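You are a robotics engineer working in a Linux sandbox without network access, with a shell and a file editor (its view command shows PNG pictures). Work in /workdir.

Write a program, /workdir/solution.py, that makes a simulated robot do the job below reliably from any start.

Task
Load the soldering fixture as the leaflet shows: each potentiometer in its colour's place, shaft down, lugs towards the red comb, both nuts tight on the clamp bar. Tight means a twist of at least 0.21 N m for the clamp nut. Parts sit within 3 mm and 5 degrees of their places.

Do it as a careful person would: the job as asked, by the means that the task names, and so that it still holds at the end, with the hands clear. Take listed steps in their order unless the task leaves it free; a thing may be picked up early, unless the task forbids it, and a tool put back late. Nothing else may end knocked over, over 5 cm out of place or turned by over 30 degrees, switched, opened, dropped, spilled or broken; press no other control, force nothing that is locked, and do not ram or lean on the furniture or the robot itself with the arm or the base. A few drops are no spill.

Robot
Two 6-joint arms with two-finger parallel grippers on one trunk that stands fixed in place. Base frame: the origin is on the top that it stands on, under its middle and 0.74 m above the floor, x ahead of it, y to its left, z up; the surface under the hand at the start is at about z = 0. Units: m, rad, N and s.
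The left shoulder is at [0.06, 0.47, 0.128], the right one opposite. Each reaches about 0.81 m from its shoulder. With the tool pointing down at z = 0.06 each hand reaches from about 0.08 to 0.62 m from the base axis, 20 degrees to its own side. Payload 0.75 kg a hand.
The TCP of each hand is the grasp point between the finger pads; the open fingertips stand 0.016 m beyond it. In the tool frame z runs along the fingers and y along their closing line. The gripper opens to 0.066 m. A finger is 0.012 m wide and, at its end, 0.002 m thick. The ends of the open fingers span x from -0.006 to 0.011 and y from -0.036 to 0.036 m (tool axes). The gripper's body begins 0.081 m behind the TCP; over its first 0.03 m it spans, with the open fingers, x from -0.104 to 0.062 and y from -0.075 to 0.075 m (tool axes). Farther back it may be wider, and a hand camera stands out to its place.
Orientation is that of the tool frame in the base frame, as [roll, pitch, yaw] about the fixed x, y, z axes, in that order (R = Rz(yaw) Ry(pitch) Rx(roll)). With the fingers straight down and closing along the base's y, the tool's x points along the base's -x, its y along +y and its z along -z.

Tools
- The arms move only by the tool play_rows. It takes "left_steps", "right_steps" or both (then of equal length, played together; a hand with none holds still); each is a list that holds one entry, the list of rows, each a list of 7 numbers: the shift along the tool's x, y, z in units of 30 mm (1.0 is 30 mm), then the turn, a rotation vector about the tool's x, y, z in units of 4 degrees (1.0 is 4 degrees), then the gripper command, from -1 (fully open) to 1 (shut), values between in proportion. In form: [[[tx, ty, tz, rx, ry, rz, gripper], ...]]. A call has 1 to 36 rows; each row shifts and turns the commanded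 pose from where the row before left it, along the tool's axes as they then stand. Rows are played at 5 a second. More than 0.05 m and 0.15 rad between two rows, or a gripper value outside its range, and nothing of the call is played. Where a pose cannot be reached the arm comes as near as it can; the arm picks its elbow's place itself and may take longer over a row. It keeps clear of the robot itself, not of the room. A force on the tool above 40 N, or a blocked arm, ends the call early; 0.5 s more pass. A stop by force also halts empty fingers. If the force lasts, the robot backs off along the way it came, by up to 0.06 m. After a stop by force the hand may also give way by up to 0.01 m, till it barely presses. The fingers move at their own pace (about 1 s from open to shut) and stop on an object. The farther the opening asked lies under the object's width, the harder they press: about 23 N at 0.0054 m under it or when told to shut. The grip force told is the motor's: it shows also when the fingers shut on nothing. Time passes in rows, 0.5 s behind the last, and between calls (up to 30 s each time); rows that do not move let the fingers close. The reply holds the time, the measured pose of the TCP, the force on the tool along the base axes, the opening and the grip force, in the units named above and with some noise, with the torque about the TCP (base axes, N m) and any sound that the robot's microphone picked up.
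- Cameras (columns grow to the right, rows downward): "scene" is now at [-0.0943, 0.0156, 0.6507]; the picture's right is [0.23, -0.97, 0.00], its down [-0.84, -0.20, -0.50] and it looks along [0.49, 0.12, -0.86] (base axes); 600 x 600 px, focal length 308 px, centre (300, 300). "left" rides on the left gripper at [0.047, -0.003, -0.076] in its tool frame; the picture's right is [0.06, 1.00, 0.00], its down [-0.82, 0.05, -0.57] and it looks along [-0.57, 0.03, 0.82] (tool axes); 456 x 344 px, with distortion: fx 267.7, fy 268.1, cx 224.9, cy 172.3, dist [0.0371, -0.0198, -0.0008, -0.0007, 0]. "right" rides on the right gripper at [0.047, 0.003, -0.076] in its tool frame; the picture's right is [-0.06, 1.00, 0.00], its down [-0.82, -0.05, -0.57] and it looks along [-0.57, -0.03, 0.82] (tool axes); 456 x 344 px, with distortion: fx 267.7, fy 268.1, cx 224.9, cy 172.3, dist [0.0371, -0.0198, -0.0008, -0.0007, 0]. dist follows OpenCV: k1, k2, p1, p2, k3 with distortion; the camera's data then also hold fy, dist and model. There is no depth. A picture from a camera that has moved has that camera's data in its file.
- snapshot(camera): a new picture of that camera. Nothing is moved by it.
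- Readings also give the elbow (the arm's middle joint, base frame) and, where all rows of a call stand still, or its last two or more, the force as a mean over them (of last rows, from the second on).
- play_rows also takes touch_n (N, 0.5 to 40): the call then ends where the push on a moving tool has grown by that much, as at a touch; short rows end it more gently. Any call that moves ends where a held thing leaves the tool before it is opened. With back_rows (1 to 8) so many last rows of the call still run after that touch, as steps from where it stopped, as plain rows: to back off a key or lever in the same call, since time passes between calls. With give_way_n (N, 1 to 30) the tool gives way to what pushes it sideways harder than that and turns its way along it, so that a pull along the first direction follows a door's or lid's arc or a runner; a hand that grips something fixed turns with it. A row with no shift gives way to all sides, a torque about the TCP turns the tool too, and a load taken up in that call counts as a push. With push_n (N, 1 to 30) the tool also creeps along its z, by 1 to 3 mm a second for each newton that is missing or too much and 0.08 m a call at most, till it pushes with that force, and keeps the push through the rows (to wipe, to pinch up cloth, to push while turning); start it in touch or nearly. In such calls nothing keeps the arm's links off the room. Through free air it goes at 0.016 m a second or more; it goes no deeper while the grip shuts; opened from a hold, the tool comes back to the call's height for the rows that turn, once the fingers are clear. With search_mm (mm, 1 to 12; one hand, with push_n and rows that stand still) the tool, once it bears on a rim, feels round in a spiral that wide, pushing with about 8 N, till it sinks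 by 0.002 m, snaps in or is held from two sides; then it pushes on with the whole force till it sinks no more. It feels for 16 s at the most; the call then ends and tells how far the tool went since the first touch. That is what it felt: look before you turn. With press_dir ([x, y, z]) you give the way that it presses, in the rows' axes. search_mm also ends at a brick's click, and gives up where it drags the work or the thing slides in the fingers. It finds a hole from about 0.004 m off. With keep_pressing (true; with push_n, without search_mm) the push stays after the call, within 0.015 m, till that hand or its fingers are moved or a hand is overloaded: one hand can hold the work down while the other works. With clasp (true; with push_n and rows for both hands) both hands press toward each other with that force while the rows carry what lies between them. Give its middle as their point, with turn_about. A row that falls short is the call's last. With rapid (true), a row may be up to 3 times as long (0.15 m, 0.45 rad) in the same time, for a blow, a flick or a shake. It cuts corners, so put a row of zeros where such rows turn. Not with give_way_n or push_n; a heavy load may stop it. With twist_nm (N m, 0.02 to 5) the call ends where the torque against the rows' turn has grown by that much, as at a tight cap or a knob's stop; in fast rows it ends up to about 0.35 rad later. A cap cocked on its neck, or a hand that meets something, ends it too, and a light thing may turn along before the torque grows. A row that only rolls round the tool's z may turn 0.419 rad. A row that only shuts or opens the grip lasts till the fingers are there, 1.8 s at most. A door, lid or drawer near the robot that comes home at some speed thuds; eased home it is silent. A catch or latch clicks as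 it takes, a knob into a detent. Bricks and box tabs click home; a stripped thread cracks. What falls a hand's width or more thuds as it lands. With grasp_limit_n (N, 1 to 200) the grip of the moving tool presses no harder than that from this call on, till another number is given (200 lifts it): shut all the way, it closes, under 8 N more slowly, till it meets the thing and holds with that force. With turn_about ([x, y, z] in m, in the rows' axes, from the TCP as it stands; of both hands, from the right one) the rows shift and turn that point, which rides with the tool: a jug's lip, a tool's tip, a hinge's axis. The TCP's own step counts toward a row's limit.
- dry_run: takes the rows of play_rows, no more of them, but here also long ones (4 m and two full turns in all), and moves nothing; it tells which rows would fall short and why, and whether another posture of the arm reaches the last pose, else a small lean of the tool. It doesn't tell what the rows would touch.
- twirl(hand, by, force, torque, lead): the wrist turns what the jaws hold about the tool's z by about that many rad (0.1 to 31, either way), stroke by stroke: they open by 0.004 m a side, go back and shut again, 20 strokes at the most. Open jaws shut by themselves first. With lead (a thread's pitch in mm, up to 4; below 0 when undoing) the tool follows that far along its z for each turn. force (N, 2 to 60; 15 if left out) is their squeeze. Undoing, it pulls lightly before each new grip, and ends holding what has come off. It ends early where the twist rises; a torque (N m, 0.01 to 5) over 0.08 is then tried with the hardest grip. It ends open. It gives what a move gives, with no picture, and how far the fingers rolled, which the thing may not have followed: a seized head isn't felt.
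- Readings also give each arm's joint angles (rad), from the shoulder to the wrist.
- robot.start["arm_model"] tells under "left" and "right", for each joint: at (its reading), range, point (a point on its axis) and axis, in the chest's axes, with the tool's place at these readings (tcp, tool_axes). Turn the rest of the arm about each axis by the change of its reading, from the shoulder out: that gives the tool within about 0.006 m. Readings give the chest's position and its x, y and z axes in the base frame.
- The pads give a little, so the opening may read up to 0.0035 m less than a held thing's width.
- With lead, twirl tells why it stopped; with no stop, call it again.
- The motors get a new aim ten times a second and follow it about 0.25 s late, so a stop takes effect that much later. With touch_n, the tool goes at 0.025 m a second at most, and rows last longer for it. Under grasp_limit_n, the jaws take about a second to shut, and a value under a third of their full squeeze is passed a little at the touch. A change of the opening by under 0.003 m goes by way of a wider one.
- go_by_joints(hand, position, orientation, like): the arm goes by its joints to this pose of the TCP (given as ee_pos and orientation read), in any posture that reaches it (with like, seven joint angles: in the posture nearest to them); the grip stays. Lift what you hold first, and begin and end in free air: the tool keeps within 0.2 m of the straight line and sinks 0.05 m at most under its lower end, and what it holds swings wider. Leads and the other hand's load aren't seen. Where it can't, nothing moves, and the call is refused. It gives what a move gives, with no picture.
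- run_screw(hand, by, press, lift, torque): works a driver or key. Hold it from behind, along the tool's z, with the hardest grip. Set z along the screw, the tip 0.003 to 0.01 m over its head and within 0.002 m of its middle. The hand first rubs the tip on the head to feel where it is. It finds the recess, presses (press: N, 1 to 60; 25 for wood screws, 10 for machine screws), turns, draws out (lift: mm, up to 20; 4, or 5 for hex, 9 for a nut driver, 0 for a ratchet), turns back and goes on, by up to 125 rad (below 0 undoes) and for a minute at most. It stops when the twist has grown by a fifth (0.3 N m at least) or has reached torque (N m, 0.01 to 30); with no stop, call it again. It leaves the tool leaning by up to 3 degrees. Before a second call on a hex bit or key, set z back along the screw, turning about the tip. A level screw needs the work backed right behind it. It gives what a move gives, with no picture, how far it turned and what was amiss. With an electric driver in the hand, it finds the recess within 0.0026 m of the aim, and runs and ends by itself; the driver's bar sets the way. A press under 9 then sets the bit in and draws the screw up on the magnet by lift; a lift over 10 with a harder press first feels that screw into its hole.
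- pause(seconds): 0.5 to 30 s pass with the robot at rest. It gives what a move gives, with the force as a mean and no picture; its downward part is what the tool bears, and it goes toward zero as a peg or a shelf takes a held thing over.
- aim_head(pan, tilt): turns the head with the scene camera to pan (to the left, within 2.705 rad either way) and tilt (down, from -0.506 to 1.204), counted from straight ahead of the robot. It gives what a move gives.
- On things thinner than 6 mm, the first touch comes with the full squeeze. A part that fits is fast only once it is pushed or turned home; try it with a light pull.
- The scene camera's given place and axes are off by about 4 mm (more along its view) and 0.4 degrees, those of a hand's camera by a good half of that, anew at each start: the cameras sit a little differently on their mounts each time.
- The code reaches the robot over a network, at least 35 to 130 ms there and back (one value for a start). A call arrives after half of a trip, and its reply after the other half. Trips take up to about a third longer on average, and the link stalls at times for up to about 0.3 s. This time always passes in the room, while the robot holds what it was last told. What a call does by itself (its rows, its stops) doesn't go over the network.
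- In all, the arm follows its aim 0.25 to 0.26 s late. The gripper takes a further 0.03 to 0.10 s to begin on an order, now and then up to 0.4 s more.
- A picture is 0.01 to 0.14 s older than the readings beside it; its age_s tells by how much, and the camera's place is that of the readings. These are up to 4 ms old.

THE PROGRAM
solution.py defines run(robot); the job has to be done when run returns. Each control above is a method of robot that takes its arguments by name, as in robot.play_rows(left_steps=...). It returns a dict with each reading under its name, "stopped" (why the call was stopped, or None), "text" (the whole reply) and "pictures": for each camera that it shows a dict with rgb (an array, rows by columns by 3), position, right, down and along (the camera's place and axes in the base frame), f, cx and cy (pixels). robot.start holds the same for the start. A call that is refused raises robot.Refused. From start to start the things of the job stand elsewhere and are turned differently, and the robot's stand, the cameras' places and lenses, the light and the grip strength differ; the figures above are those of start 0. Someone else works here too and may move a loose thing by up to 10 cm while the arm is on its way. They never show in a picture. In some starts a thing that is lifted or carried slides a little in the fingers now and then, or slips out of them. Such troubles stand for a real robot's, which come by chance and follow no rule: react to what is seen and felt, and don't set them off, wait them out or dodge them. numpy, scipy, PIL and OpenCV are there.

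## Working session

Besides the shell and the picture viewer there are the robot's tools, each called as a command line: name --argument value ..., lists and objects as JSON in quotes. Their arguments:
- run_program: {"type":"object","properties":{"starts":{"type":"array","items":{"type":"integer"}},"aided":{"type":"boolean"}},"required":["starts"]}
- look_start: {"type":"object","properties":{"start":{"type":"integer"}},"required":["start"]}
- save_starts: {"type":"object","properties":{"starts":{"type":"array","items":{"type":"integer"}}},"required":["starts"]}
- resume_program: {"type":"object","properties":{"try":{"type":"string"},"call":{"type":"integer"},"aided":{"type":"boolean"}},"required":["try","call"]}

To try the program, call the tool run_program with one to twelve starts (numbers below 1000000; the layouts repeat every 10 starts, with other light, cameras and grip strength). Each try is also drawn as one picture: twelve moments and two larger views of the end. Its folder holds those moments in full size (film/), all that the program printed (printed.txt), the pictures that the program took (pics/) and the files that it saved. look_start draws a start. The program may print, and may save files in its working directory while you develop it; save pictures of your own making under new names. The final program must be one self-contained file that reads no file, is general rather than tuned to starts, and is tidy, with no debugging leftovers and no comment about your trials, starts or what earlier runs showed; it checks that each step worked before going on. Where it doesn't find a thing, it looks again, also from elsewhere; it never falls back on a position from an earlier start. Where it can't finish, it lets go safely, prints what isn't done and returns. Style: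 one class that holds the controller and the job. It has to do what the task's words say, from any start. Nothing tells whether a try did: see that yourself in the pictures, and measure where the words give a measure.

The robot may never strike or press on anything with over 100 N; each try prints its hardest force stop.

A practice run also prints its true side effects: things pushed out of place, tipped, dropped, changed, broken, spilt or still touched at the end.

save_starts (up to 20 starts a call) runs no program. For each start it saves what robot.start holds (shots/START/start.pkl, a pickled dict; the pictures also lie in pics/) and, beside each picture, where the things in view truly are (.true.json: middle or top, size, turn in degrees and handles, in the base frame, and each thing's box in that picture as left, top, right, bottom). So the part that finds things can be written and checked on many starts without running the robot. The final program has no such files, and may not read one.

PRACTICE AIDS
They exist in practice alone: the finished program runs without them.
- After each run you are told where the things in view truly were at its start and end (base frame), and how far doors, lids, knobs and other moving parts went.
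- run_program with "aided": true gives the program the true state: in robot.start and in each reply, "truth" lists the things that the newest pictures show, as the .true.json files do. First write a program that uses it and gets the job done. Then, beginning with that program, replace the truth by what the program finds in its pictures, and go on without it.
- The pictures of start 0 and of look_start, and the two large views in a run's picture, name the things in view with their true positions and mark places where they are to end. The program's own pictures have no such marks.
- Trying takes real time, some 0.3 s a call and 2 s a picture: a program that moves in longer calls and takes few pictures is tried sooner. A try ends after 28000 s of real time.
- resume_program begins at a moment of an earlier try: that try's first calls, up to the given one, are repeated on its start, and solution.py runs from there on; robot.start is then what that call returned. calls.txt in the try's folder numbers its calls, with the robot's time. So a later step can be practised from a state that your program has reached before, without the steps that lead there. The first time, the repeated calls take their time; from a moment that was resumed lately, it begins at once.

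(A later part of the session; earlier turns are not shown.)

View /workdir/tmp/a.png

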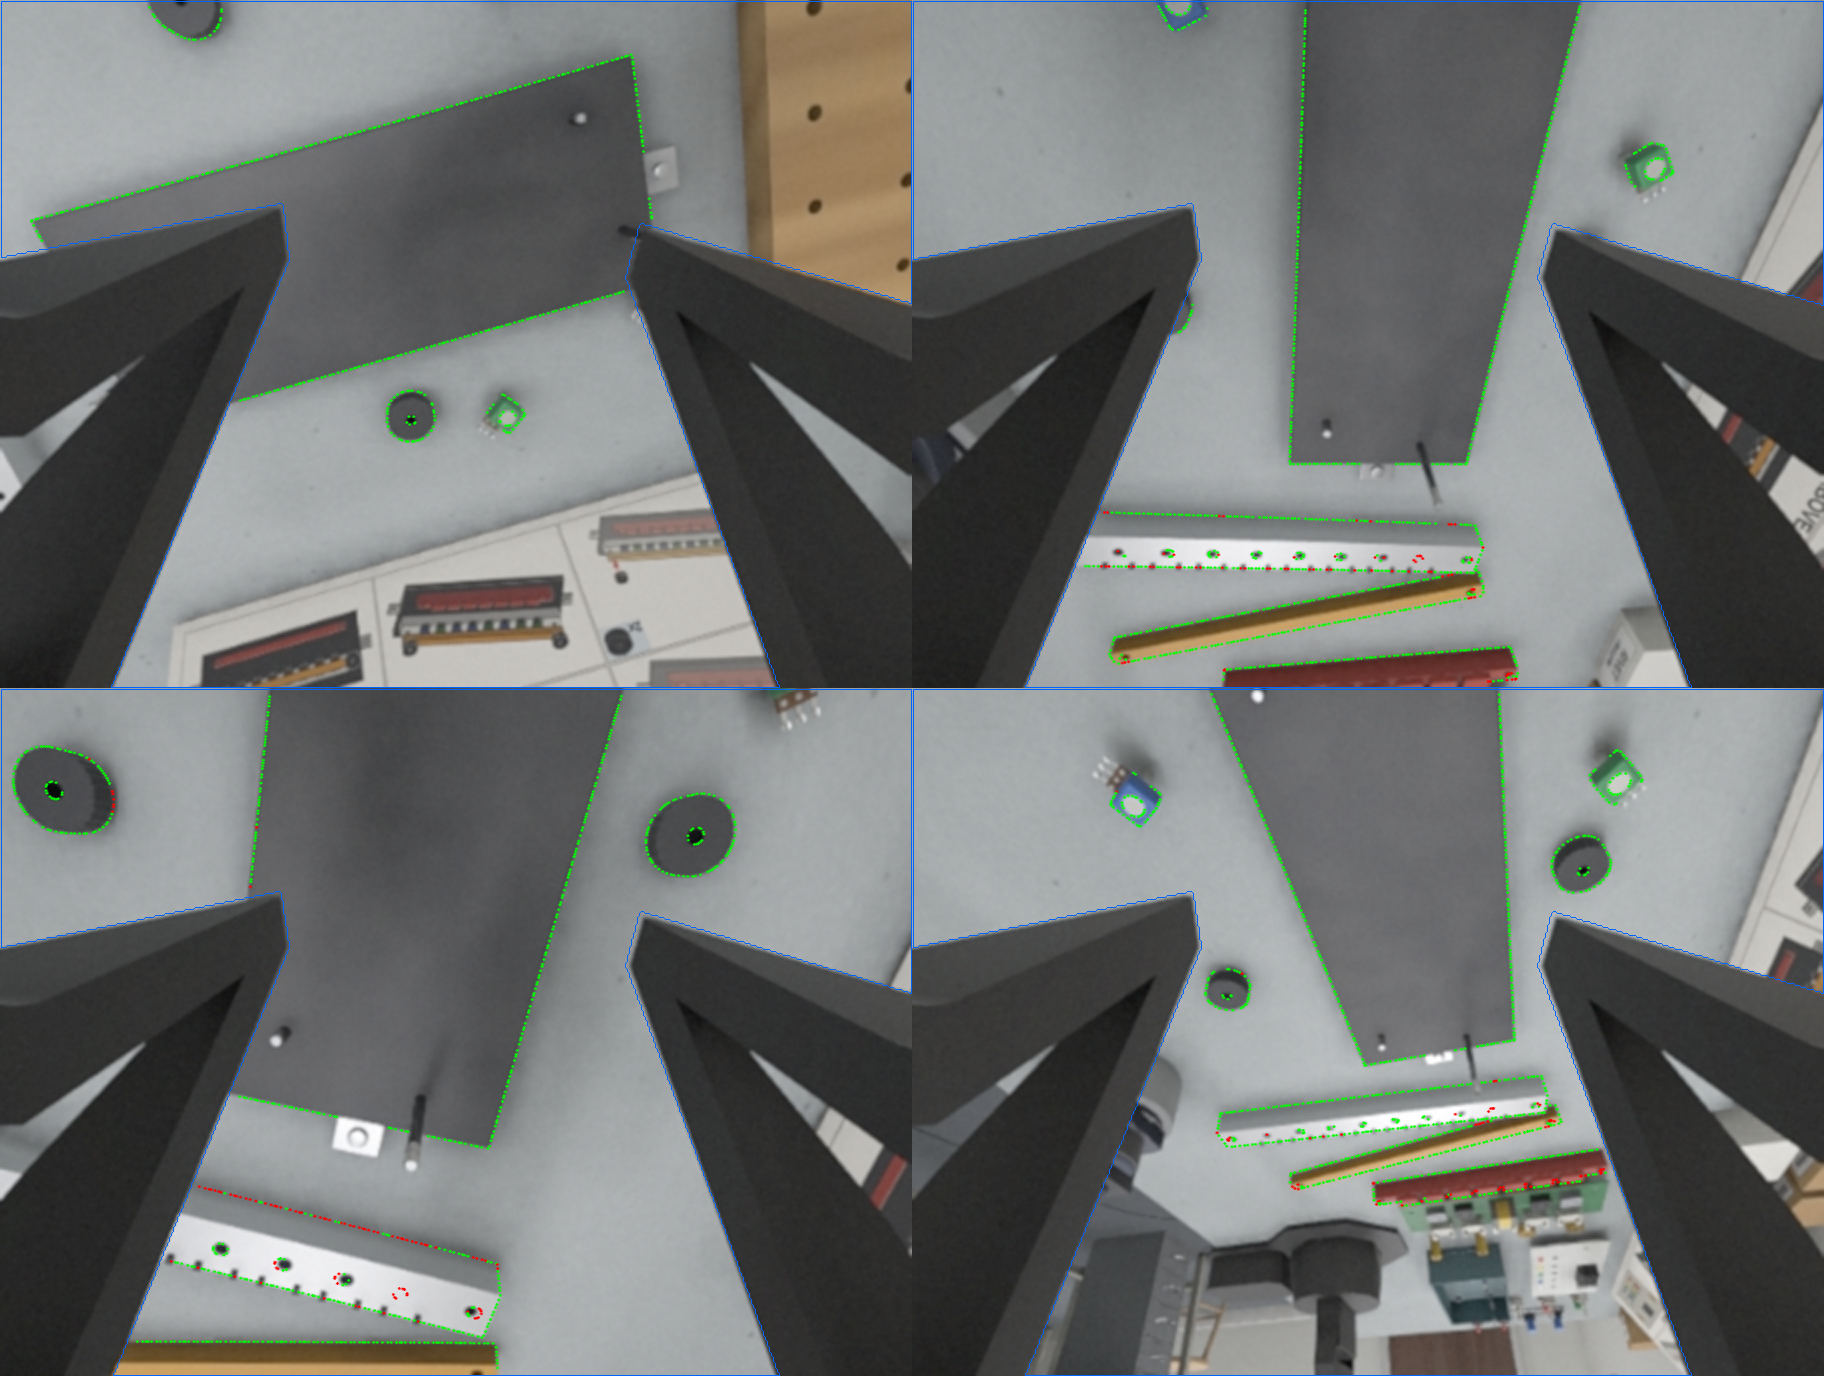

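```bash
cd /workdir; ls; ls src runs; cat src/00_head.py src/10_shapes.py
```

```text
an1.py
built.py
dbg.py
ed.py
fing.py
fing2.py
geo1.py
kin.py
mont.py
ortho0.py
pics
runs
sfm.py
sfm2.py
sfm3.py
shots
solution.py
src
start0
t1.py
t2.py
tmp
runs:
002_start4
003_start0
004_start0

src:
00_head.py
10_shapes.py
20_class.py
"""Load the soldering fixture: nest bar, comb, eight potentiometers, clamp bar and two nuts.

The arms' readings are too coarse for these fits, so one Kalman state holds the arms' calibration,
the cameras' mounts and the pose of every part, and each picture refines it by matching the parts'
outlines. The joints are driven against their friction to the angles that this state asks for.
"""
from types import SimpleNamespace

import cv2
import numpy as np
from scipy.spatial import ConvexHull
from scipy.spatial.transform import Rotation

MM = 0.001
DEG = np.pi / 180
SIDE = {"left": 1, "right": -1}
UPPER_ARM, ELBOW_OFFSET, FOREARM, WRIST_TO_TCP = 0.3, 0.05955, 0.3, 0.1997
FULL_OPENING = 0.066

# Fixture frame, in mm: origin on the table midway between the studs, x along the bars, -y to the comb.
PLATE_TOP, STUD_X, STUD_TOP = 10, 144, 80
PIN_X, PIN_Y = 126.5, -65.5
NEST_TOP = 22
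PLACES_X = np.arange(8) * 30 - 105


def frame(position=(0, 0, 0), turn=(0, 0, 0)):
    pose = np.eye(4)
    pose[:3, :3] = cv2.Rodrigues(np.asarray(turn, float))[0]
    pose[:3, 3] = position
    return pose


def shift(x=0.0, y=0.0, z=0.0):
    return frame((x, y, z))


def spin(x=0.0, y=0.0, z=0.0):
    return frame(turn=(x, y, z))


def inverse(pose):
    back = np.eye(4)
    back[:3, :3] = pose[:3, :3].T
    back[:3, 3] = -pose[:3, 3] @ pose[:3, :3]
    return back


def apply(pose, points):
    return np.asarray(points) @ pose[:3, :3].T + pose[:3, 3]


def turn_of(pose):
    return Rotation.from_matrix(pose[:3, :3]).as_rotvec()


def yaw_of(pose):
    return np.arctan2(pose[1, 0] - pose[0, 1], pose[0, 0] + pose[1, 1])


def wrap(angle):
    return (angle + np.pi) % (2 * np.pi) - np.pi


def unit(vectors):
    return vectors / np.maximum(np.linalg.norm(vectors, axis=-1, keepdims=True), 1e-12)


def adjoint(pose):
    """Maps a small shift and turn in the pose's own axes to a twist about the outer origin."""
    matrix = np.zeros((6, 6))
    matrix[:3, :3] = matrix[3:, 3:] = pose[:3, :3]
    matrix[:3, 3:] = np.cross(pose[:3, 3], pose[:3, :3].T).T
    return matrix


def tool_down(position, heading, lean=0.0):
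    """Tool pose with the camera looking towards `heading` and the fingers leaning that way."""
    return frame(position, (0, 0, heading)) @ spin(y=np.pi - lean)


def box(x, y, z, bevel=0.0):
    """Corner points of a box given by its three spans, its edges rounded by `bevel`."""
    corners = np.array([(a, b, c) for a in x for b in y for c in z], float)
    if not bevel:
        return corners
    outward = np.sign(corners - corners.mean(axis=0))
    arcs = unit(np.array([(a, b, c) for a in (0, 1) for b in (0, 1) for c in (0, 1)][1:], float))
    return (corners[:, None] + bevel * outward[:, None] * (arcs - 1)).reshape(-1, 3)


def cylinder(x, y, z, diameter):
    angles = np.arange(24) * np.pi / 12
    return np.array([(x + diameter / 2 * np.cos(a), y + diameter / 2 * np.sin(a), h) for a in angles for h in z])


def disc(x, y, z, diameter):
    return cylinder(x, y, (z - 0.01, z + 0.01), diameter)


def shape(solids, marks=(), unseen=(), above=-np.inf):
    """Edge samples and bounding boxes of a part. Solids and marks are (points in mm, tone) and convex."""
    samples, tones, owners = [], [], []
    for index, (points, tone) in enumerate([*solids, *marks]):
        hull = ConvexHull(points)
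        normals = hull.equations[:, :3]
        for face, (corners, neighbours) in enumerate(zip(hull.simplices, hull.neighbors)):
            for opposite, other in enumerate(neighbours):
                a, b = points[np.delete(corners, opposite)] * MM
                if other > face and normals[face] @ normals[other] < 0.9999 and max(a[2], b[2]) > above:
                    count = int(np.ceil(np.linalg.norm(b - a) / MM))
                    samples += [(a + (b - a) * (k + 0.5) / count, (b - a) / count, normals[face], normals[other])
                                for k in range(count)]
                    tones += [tone] * count
                    owners += [index if index < len(solids) else -1] * count
    at, along, face_a, face_b = np.array(samples).transpose(1, 0, 2)
    bodies = [points for points, _ in solids] + list(unseen)
    return SimpleNamespace(at=at, along=along, face_a=face_a, face_b=face_b, tone=np.array(tones),
                           owner=np.array(owners), rank=np.arange(len(at)) * 0.618034 % 1,
                           boxes=np.array([(p.min(axis=0), p.max(axis=0)) for p in bodies]) * MM)


def part_shapes():
    ends = (-1, 1)
    shapes = {
        "plate": shape([(box((-160, 160), (-87.5, 36.5), (0, PLATE_TOP)), "dark")],
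                       unseen=[cylinder(s * STUD_X, 0, (PLATE_TOP, STUD_TOP), 6) for s in ends]
                       + [cylinder(s * PIN_X, PIN_Y, (PLATE_TOP, 22), 6) for s in ends]
                       + [box((-180, 180), (-37.5, -13.5), (0, 5))]),
        "nest": shape([(box((-153, 153), (-14, 14), (0, NEST_TOP)), "any")],
                      [(disc(x, 0, NEST_TOP, 7), "dark") for x in (-STUD_X, *PLACES_X, STUD_X)]),
        "comb": shape([(box((-133, 133), (-7, 7), (0, 22)), "red")]
                      + [(box((x - 12, x + 12), (-7, 7), (20, 28), 1), "red") for x in PLACES_X[1:] - 15],
                      [(disc(s * PIN_X, 0, 22, 7), "dark") for s in ends]),
        "clamp": shape([(box((-153, 153), (-7, 7), (0, 14)), "orange")],
                       [(disc(s * STUD_X, 0, 14, 7), "dark") for s in ends]),
        "nut": shape([(cylinder(0, 0, (3, 15), 29.5), "dark")], [(disc(0, 0, 15, 6), "dark")]),
    }
    for colour in ("green", "blue"):
        shapes[colour] = shape([(box((-8, 8), (-8, 8), (20, 32), 1.5), colour)], [(disc(0, 0, 32, 10), "pale")],
                               unseen=[cylinder(0, 0, (0, 20), 6), box((-6.5, 6.5), (-20, -8), (18, 20))])
    for s in ends:
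        shapes[f"finger{s}"] = shape([(np.array([(2.6 + x * (5.2 + 0.2 * up), s * y, 16 - up) for x in ends
                                                 for up in (0, 36) for y in (0.04 * up, 0.5 + 0.44 * up)]), "dark")],
                                     above=0)
    return shapes


def tone_of(rgb, tone):
    """A value that is about one higher on a surface of this tone than beside it."""
    red, green, blue = rgb[..., 0], rgb[..., 1], rgb[..., 2]
    if tone == "blue":
        return 2 * (blue - red) / (blue + red + 20)
    if tone == "green":
        return 3.5 * (2 * green - red - blue) / (2 * green + red + blue + 40)
    if tone == "red":
        return 2 * (red - green) / (red + green + 20)
    if tone == "orange":
        return 1.8 * (red - blue) / (red + blue + 20)
    if tone == "pale":
        return np.log(red + 8)
    return -1.6 * np.log((red + green + blue) / 3 + 8)


def crossings(starts, ends, boxes):
    """Where each line, counted from 0 at its start to 1 at its end, enters each box."""
    step = (ends - starts)[:, None]
    step = np.where(np.abs(step) < 1e-9, 1e-9, step)
    low, high = (boxes[:, 0] - starts) / step, (boxes[:, 1] - starts) / step
    enter, leave = np.minimum(low, high).max(axis=2), np.maximum(low, high).min(axis=2)
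    return np.where((enter < leave) & (leave > 0), enter, np.inf)
```

```bash
cd /workdir; cat src/20_class.py; cat dbg.py ed.py t2.py mont.py
```

```text
class FixtureLoader:
    """The controller of both arms and the job."""

    ARM_SPREAD = np.r_[np.array([0.7, 0.7, 1.0, 3, 3, 3]) * DEG, [5 * MM] * 3, [0.3 * DEG] * 3]
    PLAY_SPREAD = np.r_[[0.6 * MM] * 3, [0.15 * DEG] * 3]
    MOUNT_SPREAD = np.r_[[2.5 * MM] * 3, [0.25 * DEG] * 3]
    SCENE_SPREAD = np.r_[4 * MM, 4 * MM, 7 * MM, [0.45 * DEG] * 3]

    def __init__(self, robot):
        self.robot = robot
        self.shapes = part_shapes()
        self.random = np.random.default_rng(0)
        self.state, self.covariance, self.slots = np.zeros(0), np.zeros((0, 0)), {}
        self.things = {}
        self.arms = {hand: self.new_arm(hand) for hand in SIDE}
        self.set_slot("scene", self.SCENE_SPREAD)

    # ------------------------------------------------------------------ kinematics

    def new_arm(self, hand):
        start = self.robot.start
        model = start["arm_model"][hand]
        signs = np.array([-SIDE[hand], 1, 1, -SIDE[hand], 1, -SIDE[hand]])
        joints = [0, 1, 3, 4, 5, 6]
        self.set_slot(hand, self.ARM_SPREAD)
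        self.set_slot(hand + " play", self.PLAY_SPREAD)
        self.set_slot(hand + " mount", self.MOUNT_SPREAD)
        q = signs * np.array(start[hand + "_joint angles"])[joints]
        return SimpleNamespace(
            shoulder=np.add(model["point"][1], start["chest position"]), limits=np.array(model["range"])[joints],
            signs=signs, joints=joints, q=q, seen_q=q, opening=start[hand + "_opening"],
            mount=inverse(self.read_pose(start, hand)) @ self.picture_pose(start["pictures"][hand]))

    @staticmethod
    def read_pose(reply, hand):
        return frame(reply[hand + "_ee_pos"], Rotation.from_euler("xyz", reply[hand + "_orientation"]).as_rotvec())

    def links(self, hand, q):
        """Frames at the base, shoulder, elbow, forearm, wrist and TCP for these joint angles."""
        base = frame(self.arms[hand].shoulder, (0, 0, q[0]))
        shoulder = base @ spin(y=q[1])
        elbow = shoulder @ frame((ELBOW_OFFSET, 0, UPPER_ARM), (0, q[2], 0))
        forearm = elbow @ spin(z=q[3])
        wrist = forearm @ frame((0, 0, FOREARM), (0, q[4], 0))
        return base, shoulder, elbow, forearm, wrist, wrist @ frame((0, 0, WRIST_TO_TCP), (0, 0, q[5]))

    def joint_twists(self, hand, q):
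        links = self.links(hand, q)
        axes = np.array([link[:3, axis] for link, axis in zip(links, (2, 1, 1, 2, 1, 2))])
        return np.vstack([np.cross([link[:3, 3] for link in links], axes).T, axes.T])

    def solve(self, hand, pose):
        """Joint angles (elbow up, wrist unflipped) that read as this pose, or None out of reach."""
        x, y, z = apply(pose, (0, 0, -WRIST_TO_TCP)) - self.arms[hand].shoulder
        upper, bend = np.hypot(UPPER_ARM, ELBOW_OFFSET), np.arctan2(ELBOW_OFFSET, UPPER_ARM)
        cosine = (x * x + y * y + z * z - upper ** 2 - FOREARM ** 2) / (2 * upper * FOREARM)
        if abs(cosine) > 1:
            return None
        fold = np.arccos(cosine)
        base = np.arctan2(y, x)
        shoulder = np.arctan2(np.hypot(x, y), z) - np.arctan2(FOREARM * np.sin(fold), upper + FOREARM * cosine) - bend
        wrist = inverse(spin(z=base) @ spin(y=shoulder + fold + bend)) @ pose
        return np.array([base, shoulder, fold + bend, np.arctan2(wrist[1, 2], wrist[0, 2]),
                         np.arccos(np.clip(wrist[2, 2], -1, 1)), np.arctan2(wrist[2, 1], -wrist[2, 0])])

    def tool(self, hand, q=None):
        """Where the tool truly is at these readings, as far as is known."""
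        error, play = self.value(hand), self.value(hand + " play")
        read = self.links(hand, (self.arms[hand].q if q is None else q) + error[:6])[-1]
        return frame(error[6:9], error[9:]) @ read @ frame(play[:3], play[3:])

    def joints_for(self, hand, pose):
        """The readings at which the tool truly has this pose, or None."""
        error, play = self.value(hand), self.value(hand + " play")
        q = self.solve(hand, inverse(frame(error[6:9], error[9:])) @ pose @ inverse(frame(play[:3], play[3:])))
        return None if q is None else q - error[:6]

    # ------------------------------------------------------------------ what is known

    def value(self, name):
        return self.state[self.slots[name]]

    def set_slot(self, name, spread):
        """Gives the state a fresh, independent block of unknowns."""
        if name not in self.slots:
            self.slots[name] = slice(len(self.state), len(self.state) + len(spread))
            self.state = np.pad(self.state, (0, len(spread)))
            self.covariance = np.pad(self.covariance, (0, len(spread)))
        self.state[self.slots[name]] = 0
        self.covariance[self.slots[name]] = self.covariance[:, self.slots[name]] = 0
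        self.loosen(name, spread)

    def loosen(self, name, spread):
        self.covariance[self.slots[name], self.slots[name]] += np.diag(np.square(spread))

    def put(self, name, kind, pose, spread, hand=None):
        """Notes a thing at a pose, in the room or in a hand's tool frame; spread is in mm and degrees."""
        self.things[name] = SimpleNamespace(kind=kind, anchor=pose, hand=hand)
        self.set_slot(name, np.multiply(spread, [MM] * 3 + [DEG] * 3))

    def local_pose(self, name):
        return self.things[name].anchor @ frame(self.value(name)[:3], self.value(name)[3:])

    def pose(self, name):
        hand = self.things[name].hand
        return self.tool(hand) @ self.local_pose(name) if hand else self.local_pose(name)

    def tool_twists(self, hand):
        """How each unknown moves the tool."""
        twists = np.zeros((6, len(self.state)))
        twists[:, self.slots[hand]] = np.hstack([self.joint_twists(hand, self.arms[hand].q + self.value(hand)[:6]),
                                                 np.eye(6)])
        twists[:, self.slots[hand + " play"]] = adjoint(self.tool(hand))
        return twists

    def thing_twists(self, name):
        hand = self.things[name].hand
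        twists = self.tool_twists(hand) if hand else np.zeros((6, len(self.state)))
        twists[:, self.slots[name]] = adjoint(self.pose(name))
        return twists

    # ------------------------------------------------------------------ cameras

    @staticmethod
    def picture_pose(picture):
        axes = np.column_stack([picture["right"], picture["down"], picture["along"]])
        return frame(picture["position"], Rotation.from_matrix(axes).as_rotvec())

    def make_view(self, camera, picture):
        view = SimpleNamespace(
            camera=camera, rgb=cv2.GaussianBlur(picture["rgb"].astype(np.float32), (0, 0), 0.5),
            given=self.picture_pose(picture), focal=np.array([picture["f"], picture.get("fy", picture["f"])]),
            centre=np.array([picture["cx"], picture["cy"]]), lens=np.array(picture.get("dist", np.zeros(5)), float))
        if camera in SIDE:
            arm = self.arms[camera]
            arm.q = self.solve(camera, view.given @ inverse(arm.mount))
        for hand, arm in self.arms.items():
            kept = np.exp(-np.abs(arm.q - arm.seen_q) @ [2, 2, 2, 1, 1, 1])
            slot = self.slots[hand + " play"]
            self.state[slot] *= kept
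            self.covariance[slot] *= kept
            self.covariance[:, slot] *= kept
            self.loosen(hand + " play", self.PLAY_SPREAD * np.sqrt(1 - kept ** 2))
            arm.seen_q = arm.q
        return view

    def eye(self, view):
        """The camera's true pose."""
        if view.camera == "scene":
            return view.given @ frame(self.value("scene")[:3], self.value("scene")[3:])
        return self.tool(view.camera) @ self.mount(view.camera)

    def mount(self, hand):
        error = self.value(hand + " mount")
        return self.arms[hand].mount @ frame(error[:3], error[3:])

    def eye_twists(self, view):
        held = view.camera in SIDE
        twists = self.tool_twists(view.camera) if held else np.zeros((6, len(self.state)))
        twists[:, self.slots[view.camera + " mount" if held else "scene"]] = adjoint(self.eye(view))
        return twists

    @staticmethod
    def pixels(view, points):
        """Pixels of points in the camera's frame."""
        flat = np.clip(points[..., :2] / np.maximum(points[..., 2:], 1e-4), -1.5, 1.5)
        x, y = flat[..., 0], flat[..., 1]
        k1, k2, p1, p2, _ = view.lens
        r2 = x * x + y * y
        radial = 1 + k1 * r2 + k2 * r2 * r2
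        bent = np.stack([x * radial + 2 * p1 * x * y + p2 * (r2 + 2 * x * x),
                         y * radial + 2 * p2 * x * y + p1 * (r2 + 2 * y * y)], axis=-1)
        return bent * view.focal + view.centre

    def on_level(self, view, pixels, height):
        """Where the rays through these pixels meet a level plane."""
        flat = cv2.undistortPoints(((np.reshape(pixels, (-1, 1, 2)) - view.centre) / view.focal), np.eye(3), view.lens)
        eye = self.eye(view)
        rays = np.pad(flat[:, 0], ((0, 0), (0, 1)), constant_values=1) @ eye[:3, :3].T
        return eye[:3, 3] + rays * ((height - eye[2, 3]) / np.minimum(rays[:, 2:], -1e-3))

    def free_pixels(self, view, margin=3):
        """The part of a picture that the camera's own fingers leave free."""
        free = np.ones(view.rgb.shape[:2], np.uint8)
        if view.camera in SIDE:
            to_camera = inverse(self.mount(view.camera))
            for s in (-1, 1):
                corners = np.array([(16.5, 20, -28), (8, 0, 16), (-2.8, 0, 16), (-15, 2, -40)]) * MM
                corners[:, 1] = s * (corners[:, 1] + self.arms[view.camera].opening / 2)
                outer, near, far, inner = self.pixels(view, apply(to_camera, corners))
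                knuckle = near + (outer - near) * 46 / max(outer[1] - near[1], 1)
                outline = [near, far, far + 4 * (inner - far), (228 + s * 500, 700), knuckle + (s * 500, -15), knuckle]
                cv2.fillPoly(free, [np.int32(outline)], 0)
        return cv2.erode(free, np.ones((2 * margin + 1,) * 2, np.uint8), borderValue=0)

    def arm_boxes(self, hand):
        """(pose, boxes) that enclose an arm's links, gripper and fingers."""
        _, shoulder, elbow, _, _, _ = self.links(hand, self.arms[hand].q)
        gap = self.arms[hand].opening / 2 / MM
        fingers = [np.sort([(-3 - 0.2 * up, s * gap, 16 - up), (8 + 0.2 * up, s * (gap + 1 + 0.44 * up), 16 - start)], 0)
                   for s in (-1, 1) for start, up in ((0, 12), (12, 30), (30, 60), (60, 97))]
        body = [((-30, -75, -125), (62, 75, -70)), ((-104, -30, -160), (45, 30, -81)), ((-45, -45, -240), (45, 45, -110))]
        return [(shoulder, np.array([((-35, -50, -30), (35, 50, 300)), ((-35, -50, 260), (100, 50, 340))]) * MM),
                (elbow, np.array([((-40, -45, -30), (40, 45, 330))]) * MM),
                (self.tool(hand), np.array(fingers + body) * MM)]

    def hidden(self, view, points, reach=1 - 1e-3, skip=None):
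        """Which of these points in the room lie behind a known thing or an arm."""
        origin = self.eye(view)[:3, 3]
        blockers = [(self.pose(name), self.shapes[thing.kind].boxes + np.array([[0.6], [-0.6]]) * MM)
                    for name, thing in self.things.items() if name != skip]
        blockers += [pair for hand in SIDE if hand != view.camera for pair in self.arm_boxes(hand)]
        covered = np.zeros(len(points), bool)
        for pose, boxes in blockers:
            to_local = inverse(pose)
            covered |= crossings(apply(to_local, origin), apply(to_local, points), boxes).min(axis=1) < reach
        return covered

    # ------------------------------------------------------------------ matching outlines

    def outline(self, view, name):
        """The visible outline of a thing: pixels, outward normals and how the unknowns move them."""
        thing = self.things[name]
        model, eye = self.shapes[thing.kind], self.eye(view)
        relative = inverse(eye) @ self.pose(name)
        origin = inverse(relative)[:3, 3]
        sight = model.at - origin
        index = np.flatnonzero(np.sum(sight * model.face_a, 1) * np.sum(sight * model.face_b, 1) < 0)
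        points = apply(relative, model.at[index])
        pixel = self.pixels(view, points)
        along = self.pixels(view, apply(relative, model.at[index] + model.along[index])) - pixel
        outward = unit(np.cross(sight[index], model.along[index]))
        outward *= np.sign(np.sum(outward * (model.face_a + model.face_b)[index], 1))[:, None]
        beside = model.at[index] + outward * np.linalg.norm(sight[index], axis=1)[:, None] * 1.5 / view.focal[0]
        free = self.free_pixels(view) if not thing.kind.startswith("finger") else np.pad(
            np.ones(np.subtract(view.rgb.shape[:2], 8)), 4)
        column, row = np.clip(pixel.round(), 0, np.subtract(free.shape[::-1], 1)).astype(int).T
        keep = (points[:, 2] > 0.02) & (free[row, column] > 0) & (model.rank[index] < np.linalg.norm(along, axis=1) / 2)
        behind = crossings(origin, beside, model.boxes + np.array([[0.05], [-0.05]]) * MM)
        behind[model.owner[index, None] == np.arange(len(model.boxes))] = np.inf
        keep &= behind.min(axis=1) > np.where(model.owner[index] < 0, 0.98, 2)
        keep[keep] = ~self.hidden(view, apply(self.pose(name), beside[keep]), skip=name)
        index, points, pixel = index[keep], points[keep], pixel[keep]
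        normal = unit(along[keep][:, ::-1] * (1, -1))
        normal *= np.sign(np.sum(normal * (self.pixels(view, apply(relative, beside[keep])) - pixel), 1))[:, None]
        pull = np.column_stack([normal, -np.sum(normal * points[:, :2], 1) / points[:, 2]]) * view.focal[0] / points[:, 2:]
        return SimpleNamespace(name=name, view=view, pixel=pixel, normal=normal, tone=model.tone[index],
                               rows=np.hstack([pull, np.cross(points, pull)]),
                               twists=adjoint(inverse(eye)) @ (self.thing_twists(name) - self.eye_twists(view)))

    def scan(self, edge, reach):
        """Reads the picture across each outline point: offsets, how well an edge fits there, and its steepness."""
        offsets = np.arange(-reach - 2, reach + 2.1, 0.5)
        grid = edge.pixel[:, None] + offsets[:, None] * edge.normal[:, None]
        sideways = 0.7 * edge.normal[:, None, ::-1] * (1, -1)
        rgb = sum(cv2.remap(edge.view.rgb, np.float32(grid + k * sideways), None, cv2.INTER_LINEAR,
                            borderMode=cv2.BORDER_REPLICATE) for k in (-1, 0, 1)) / 3
        fits = np.zeros((len(grid), len(offsets) - 6))
        for tone in set(edge.tone):
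            level = tone_of(rgb[edge.tone == tone], tone)
            step = level[:, :-6] - level[:, 6:]
            fits[edge.tone == tone] = 2.5 * np.abs(step) if tone == "any" else step
        if not self.things[edge.name].kind.startswith("finger"):
            fits *= cv2.remap(self.free_pixels(edge.view, 2), np.float32(grid[:, 3:-3]), None, cv2.INTER_NEAREST)
        return offsets[3:-3], fits, np.linalg.norm(rgb[:, 4:-2] - rgb[:, 2:-4], axis=2)

    def find_edges(self, edge):
        """Sets each outline point's distance to the edge that it most likely is, and the trust in that."""
        spread = np.sqrt(np.sum(edge.rows @ (edge.twists @ self.covariance @ edge.twists.T) * edge.rows, 1))
        spread = np.clip(spread, 1.0, edge.limit)
        offsets, fits, steep = self.scan(edge, int(2.5 * spread.max() + 1))
        peak = np.zeros(steep.shape, bool)
        peak[:, 1:-1] = (steep[:, 1:-1] >= steep[:, :-2]) & (steep[:, 1:-1] > steep[:, 2:])
        score = peak * np.clip(fits, 0, 0.8) * np.exp(-0.25 * (offsets / spread[:, None]) ** 2)
        rows, best = np.arange(len(score)), np.clip(score.argmax(axis=1), 1, len(offsets) - 2)
        before, at, after = (steep[rows, best + k] for k in (-1, 0, 1))
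        edge.gap = offsets[best] + 0.25 * np.clip((before - after) / np.minimum(before - 2 * at + after, -1e-6), -1, 1)
        edge.trust = peak[rows, best] * np.clip(fits[rows, best] * 4 - 0.6, 0, 1)
        edge.spread = spread

    def search(self, edges, prior):
        """Moves the state to the best of many draws from its uncertainty, for outlines that may be far off."""
        values, vectors = np.linalg.eigh(self.covariance)
        root = vectors * np.sqrt(np.maximum(values, 0))
        moves = [edge.rows @ edge.twists @ root for edge in edges]
        _, sizes, basis = np.linalg.svd(np.vstack(moves), full_matrices=False)
        basis = basis[sizes > 0.7 * np.sqrt(sum(map(len, moves)))]
        if not len(basis):
            return
        moves = [move @ basis.T for move in moves]
        scans = [self.scan(edge, int(min(3.5 * np.linalg.norm(move, axis=1).max() + 3, 70))) for edge, move in zip(edges, moves)]
        draws, width = self.random.normal(size=(1500, len(basis))) * 1.2, 1.0
        for _ in range(7):
            score = -0.004 * np.sum(draws ** 2, axis=1)
            for move, (offsets, fits, _) in zip(moves, scans):
                blur = max(0.6 * width * np.sqrt(np.mean(np.sum(move ** 2, 1))), 1)
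                thin = slice(None, None, len(move) // 120 + 1)
                field = cv2.GaussianBlur(np.clip(fits[thin], 0, 0.7), (int(3 * blur) * 2 + 1, 1), blur) * max(blur / 3, 1)
                place = np.clip((draws @ move[thin].T - offsets[0]) * 2, 0, len(offsets) - 1).round().astype(int)
                score += field[np.arange(len(field)), place].mean(axis=1) * len(move) / sum(map(len, moves))
            best = draws[np.argsort(-score)[:30]]
            width *= 0.55
            draws = np.vstack([best, np.repeat(best, 25, axis=0) + self.random.normal(size=(750, len(basis))) * width * 0.6])
        self.state = prior + root @ (best[0] @ basis)

    def fit(self, views, names, wide=False):
        """Refines the state from these pictures. Returns, per thing, the share of its outline that matched."""
        prior = self.state.copy()
        spread = self.covariance

        def outlines():
            found = [self.outline(view, name) for view in views for name in names]
            return [edge for edge in found if len(edge.pixel) >= 8]

        if wide and (edges := outlines()):
            self.search(edges, prior)
        edges, posterior = [], spread
        for limit in (4, 3, 1.5, 1):
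            edges = outlines()
            for edge in edges:
                edge.limit = limit
                self.find_edges(edge)
            origin = self.state.copy()
            for cut in (2.5, 1.6, 1.0, 1.0):
                information, pull = np.zeros_like(spread), np.zeros(len(prior))
                for edge in edges:
                    edge.miss = edge.gap - edge.rows @ (edge.twists @ (self.state - origin))
                    weight = edge.trust * np.clip(1 - (edge.miss / (cut * (edge.spread + 0.3))) ** 2, 0, 1) ** 2
                    weighted = edge.rows.T * weight / (0.3 ** 2 * (1 + len(weight) / 40))
                    information += edge.twists.T @ (weighted @ edge.rows) @ edge.twists
                    pull += edge.twists.T @ (weighted @ (edge.gap + edge.rows @ (edge.twists @ (origin - prior))))
                posterior = np.linalg.solve(np.eye(len(prior)) + spread @ information, spread)
                self.state = prior + posterior @ pull
        self.covariance = (posterior + posterior.T) / 2
        self.edges = edges
        match = {}
        for name in names:
            hits = [(edge.trust > 0.2) & (np.abs(edge.miss) < 1) for edge in edges if edge.name == name]
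            match[name] = float(np.concatenate(hits).mean()) if hits else 0.0
        return match

    def fit_fingers(self, view):
        """Finds how the hand's camera sits, from the open fingers."""
        names = [f"finger{s}" for s in (-1, 1)]
        for name, s in zip(names, (-1, 1)):
            self.put(name, name, shift(y=s * self.arms[view.camera].opening / 2), [0.1, 0.1, 0.1, 0.2, 0.2, 0.2], view.camera)
        match = self.fit([view], names, wide=True)
        for name in names:
            del self.things[name]
        return min(match.values())

import glob,pickle,json,sys,time,cv2,numpy as np
np.set_printoptions(precision=2,suppress=True,linewidth=170)
def source(): return ''.join(open(f).read() for f in sorted(glob.glob('/workdir/src/[0-9]*.py')))
exec(compile(source(),'built.py','exec'));open('/workdir/built.py','w').write(source())
def draw(L,view,edges=None,sc=3,gamma=0.7):
    im=cv2.resize((255*(view.rgb.clip(0,255)/255)**gamma).astype(np.uint8)[...,::-1],None,fx=sc,fy=sc,interpolation=cv2.INTER_CUBIC)
    if view.camera!='scene':
        cs,_=cv2.findContours(L.free_pixels(view,0),cv2.RETR_LIST,cv2.CHAIN_APPROX_NONE)
        cv2.drawContours(im,[np.int32((c+.5)*sc) for c in cs],-1,(255,100,0),1)
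    for e in (L.edges if edges is None else edges):
        if e.view is not view: continue
        for i,p in enumerate(e.pixel):
            ok=hasattr(e,'miss') and e.trust[i]>0.2 and abs(e.miss[i])<1
            cv2.circle(im,tuple(np.int32(((p+.5)*sc-.5)*16).tolist()),12,(0,255,0) if ok else (0,0,255),-1,cv2.LINE_AA,4)
    return im
def sheet(ims,cols,out='/workdir/tmp/a.png'):
    h=max(i.shape[0] for i in ims);w=max(i.shape[1] for i in ims)
    ims=[np.pad(i,((0,h-i.shape[0]),(0,w-i.shape[1]),(0,0))) for i in ims]
    while len(ims)%cols: ims.append(ims[0]*0)
    cv2.imwrite(out,np.vstack([np.hstack(ims[i:i+cols]) for i in range(0,len(ims),cols)]))
def start(i): return pickle.load(open(f'/workdir/shots/{i}/start.pkl','rb'))
def truth(i):
    seen={}
    for c in ['scene','left','right']:
        for t in json.load(open(f'/workdir/shots/{i}/pics/000_{c}.true.json'))['things']: seen[(t['name'],tuple(t['centre']))]=t
    return list(seen.values())
def sub(f,a,b,n=1):
    f='/workdir/src/'+f if '/' not in f else f
    s=open(f).read();assert a in s,(f,a);open(f,'w').write(s.replace(a,b) if n==0 else s.replace(a,b,n))
from dbg import *
log=pickle.load(open('runs/004_start0/log.pkl','rb'))
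s=start(0);L=FixtureLoader(SimpleNamespace(start=s))
for h in SIDE: L.fit_fingers(L.make_view(h,s['pictures'][h]))
L.put('plate','plate',frame((0.2985,0.129,0),(0,0,-np.pi/2)),[5,5,0.01,0.01,0.01,1])
names=['plate']
for t in truth(0):
    a=t['yaw']*DEG;k={'nest bar':'nest','clamp bar':'clamp','lead comb':'comb','clamp nut':'nut'}.get(t['name'],t['name'].split()[0])
    if k not in L.shapes: continue
    n=k if k in('nest','comb','clamp') else k+str(len(names))
    L.put(n,k,frame((*t['centre'][:2],0),(0,0,a))@shift(y=0.006 if k in('green','blue') else 0),[1,1,0.01,0.01,0.01,1],None);names.append(n)
v=L.make_view('scene',s['pictures']['scene']);print(L.fit([v],names,True));print(L.value('scene')*1e3)
cv2.imwrite('tmp/b.png',draw(L,v,sc=4)[800:1750,400:2000])
ims=[]
for tag,r,k in log:
    if tag!='snap':continue
    t0=time.time();v=L.make_view('left',r['pictures']['left']);T0=L.tool('left');m=L.fit([v],names,True)
    d=inverse(T0)@L.tool('left')
    print(' '.join(f'{k[:2]}{x:.2f}' for k,x in m.items() if x),'| jump',d[:3,3]*1e3,turn_of(d)/DEG,'play',L.value('left play')[:3]*1e3,L.value('left play')[3:]/DEG,round(time.time()-t0,2))
    ims.append(draw(L,v,sc=2))
print(L.value('left')[:6]/DEG,L.value('left')[6:9]*1e3,L.value('left')[9:]/DEG,L.mount('left')[:3,3]*1e3)
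for n in names: print(n,L.value(n)[:3]*1e3,L.value(n)[5]/DEG)
sheet([ims[i] for i in (0,3,9,11)],2)
import sys,cv2,numpy as np
# usage: mont.py out cols scale rot files...
out,cols,sc,rot=sys.argv[1],int(sys.argv[2]),float(sys.argv[3]),int(sys.argv[4])
ims=[]
for f in sys.argv[5:]:
    im=cv2.imread(f)
    if im is None: print('missing',f); continue
    if rot: im=im[::-1,::-1]
    im=cv2.resize(im,None,fx=sc,fy=sc,interpolation=cv2.INTER_CUBIC if sc>1 else cv2.INTER_AREA)
    cv2.putText(im,f.split('/')[-1],(4,14),0,0.5,(0,255,255),1)
    ims.append(im)
h=max(i.shape[0] for i in ims);w=max(i.shape[1] for i in ims)
ims=[np.pad(i,((0,h-i.shape[0]),(0,w-i.shape[1]),(0,0))) for i in ims]
while len(ims)%cols: ims.append(ims[0]*0)
cv2.imwrite(out,np.vstack([np.hstack(ims[i:i+cols]) for i in range(0,len(ims),cols)]))
```

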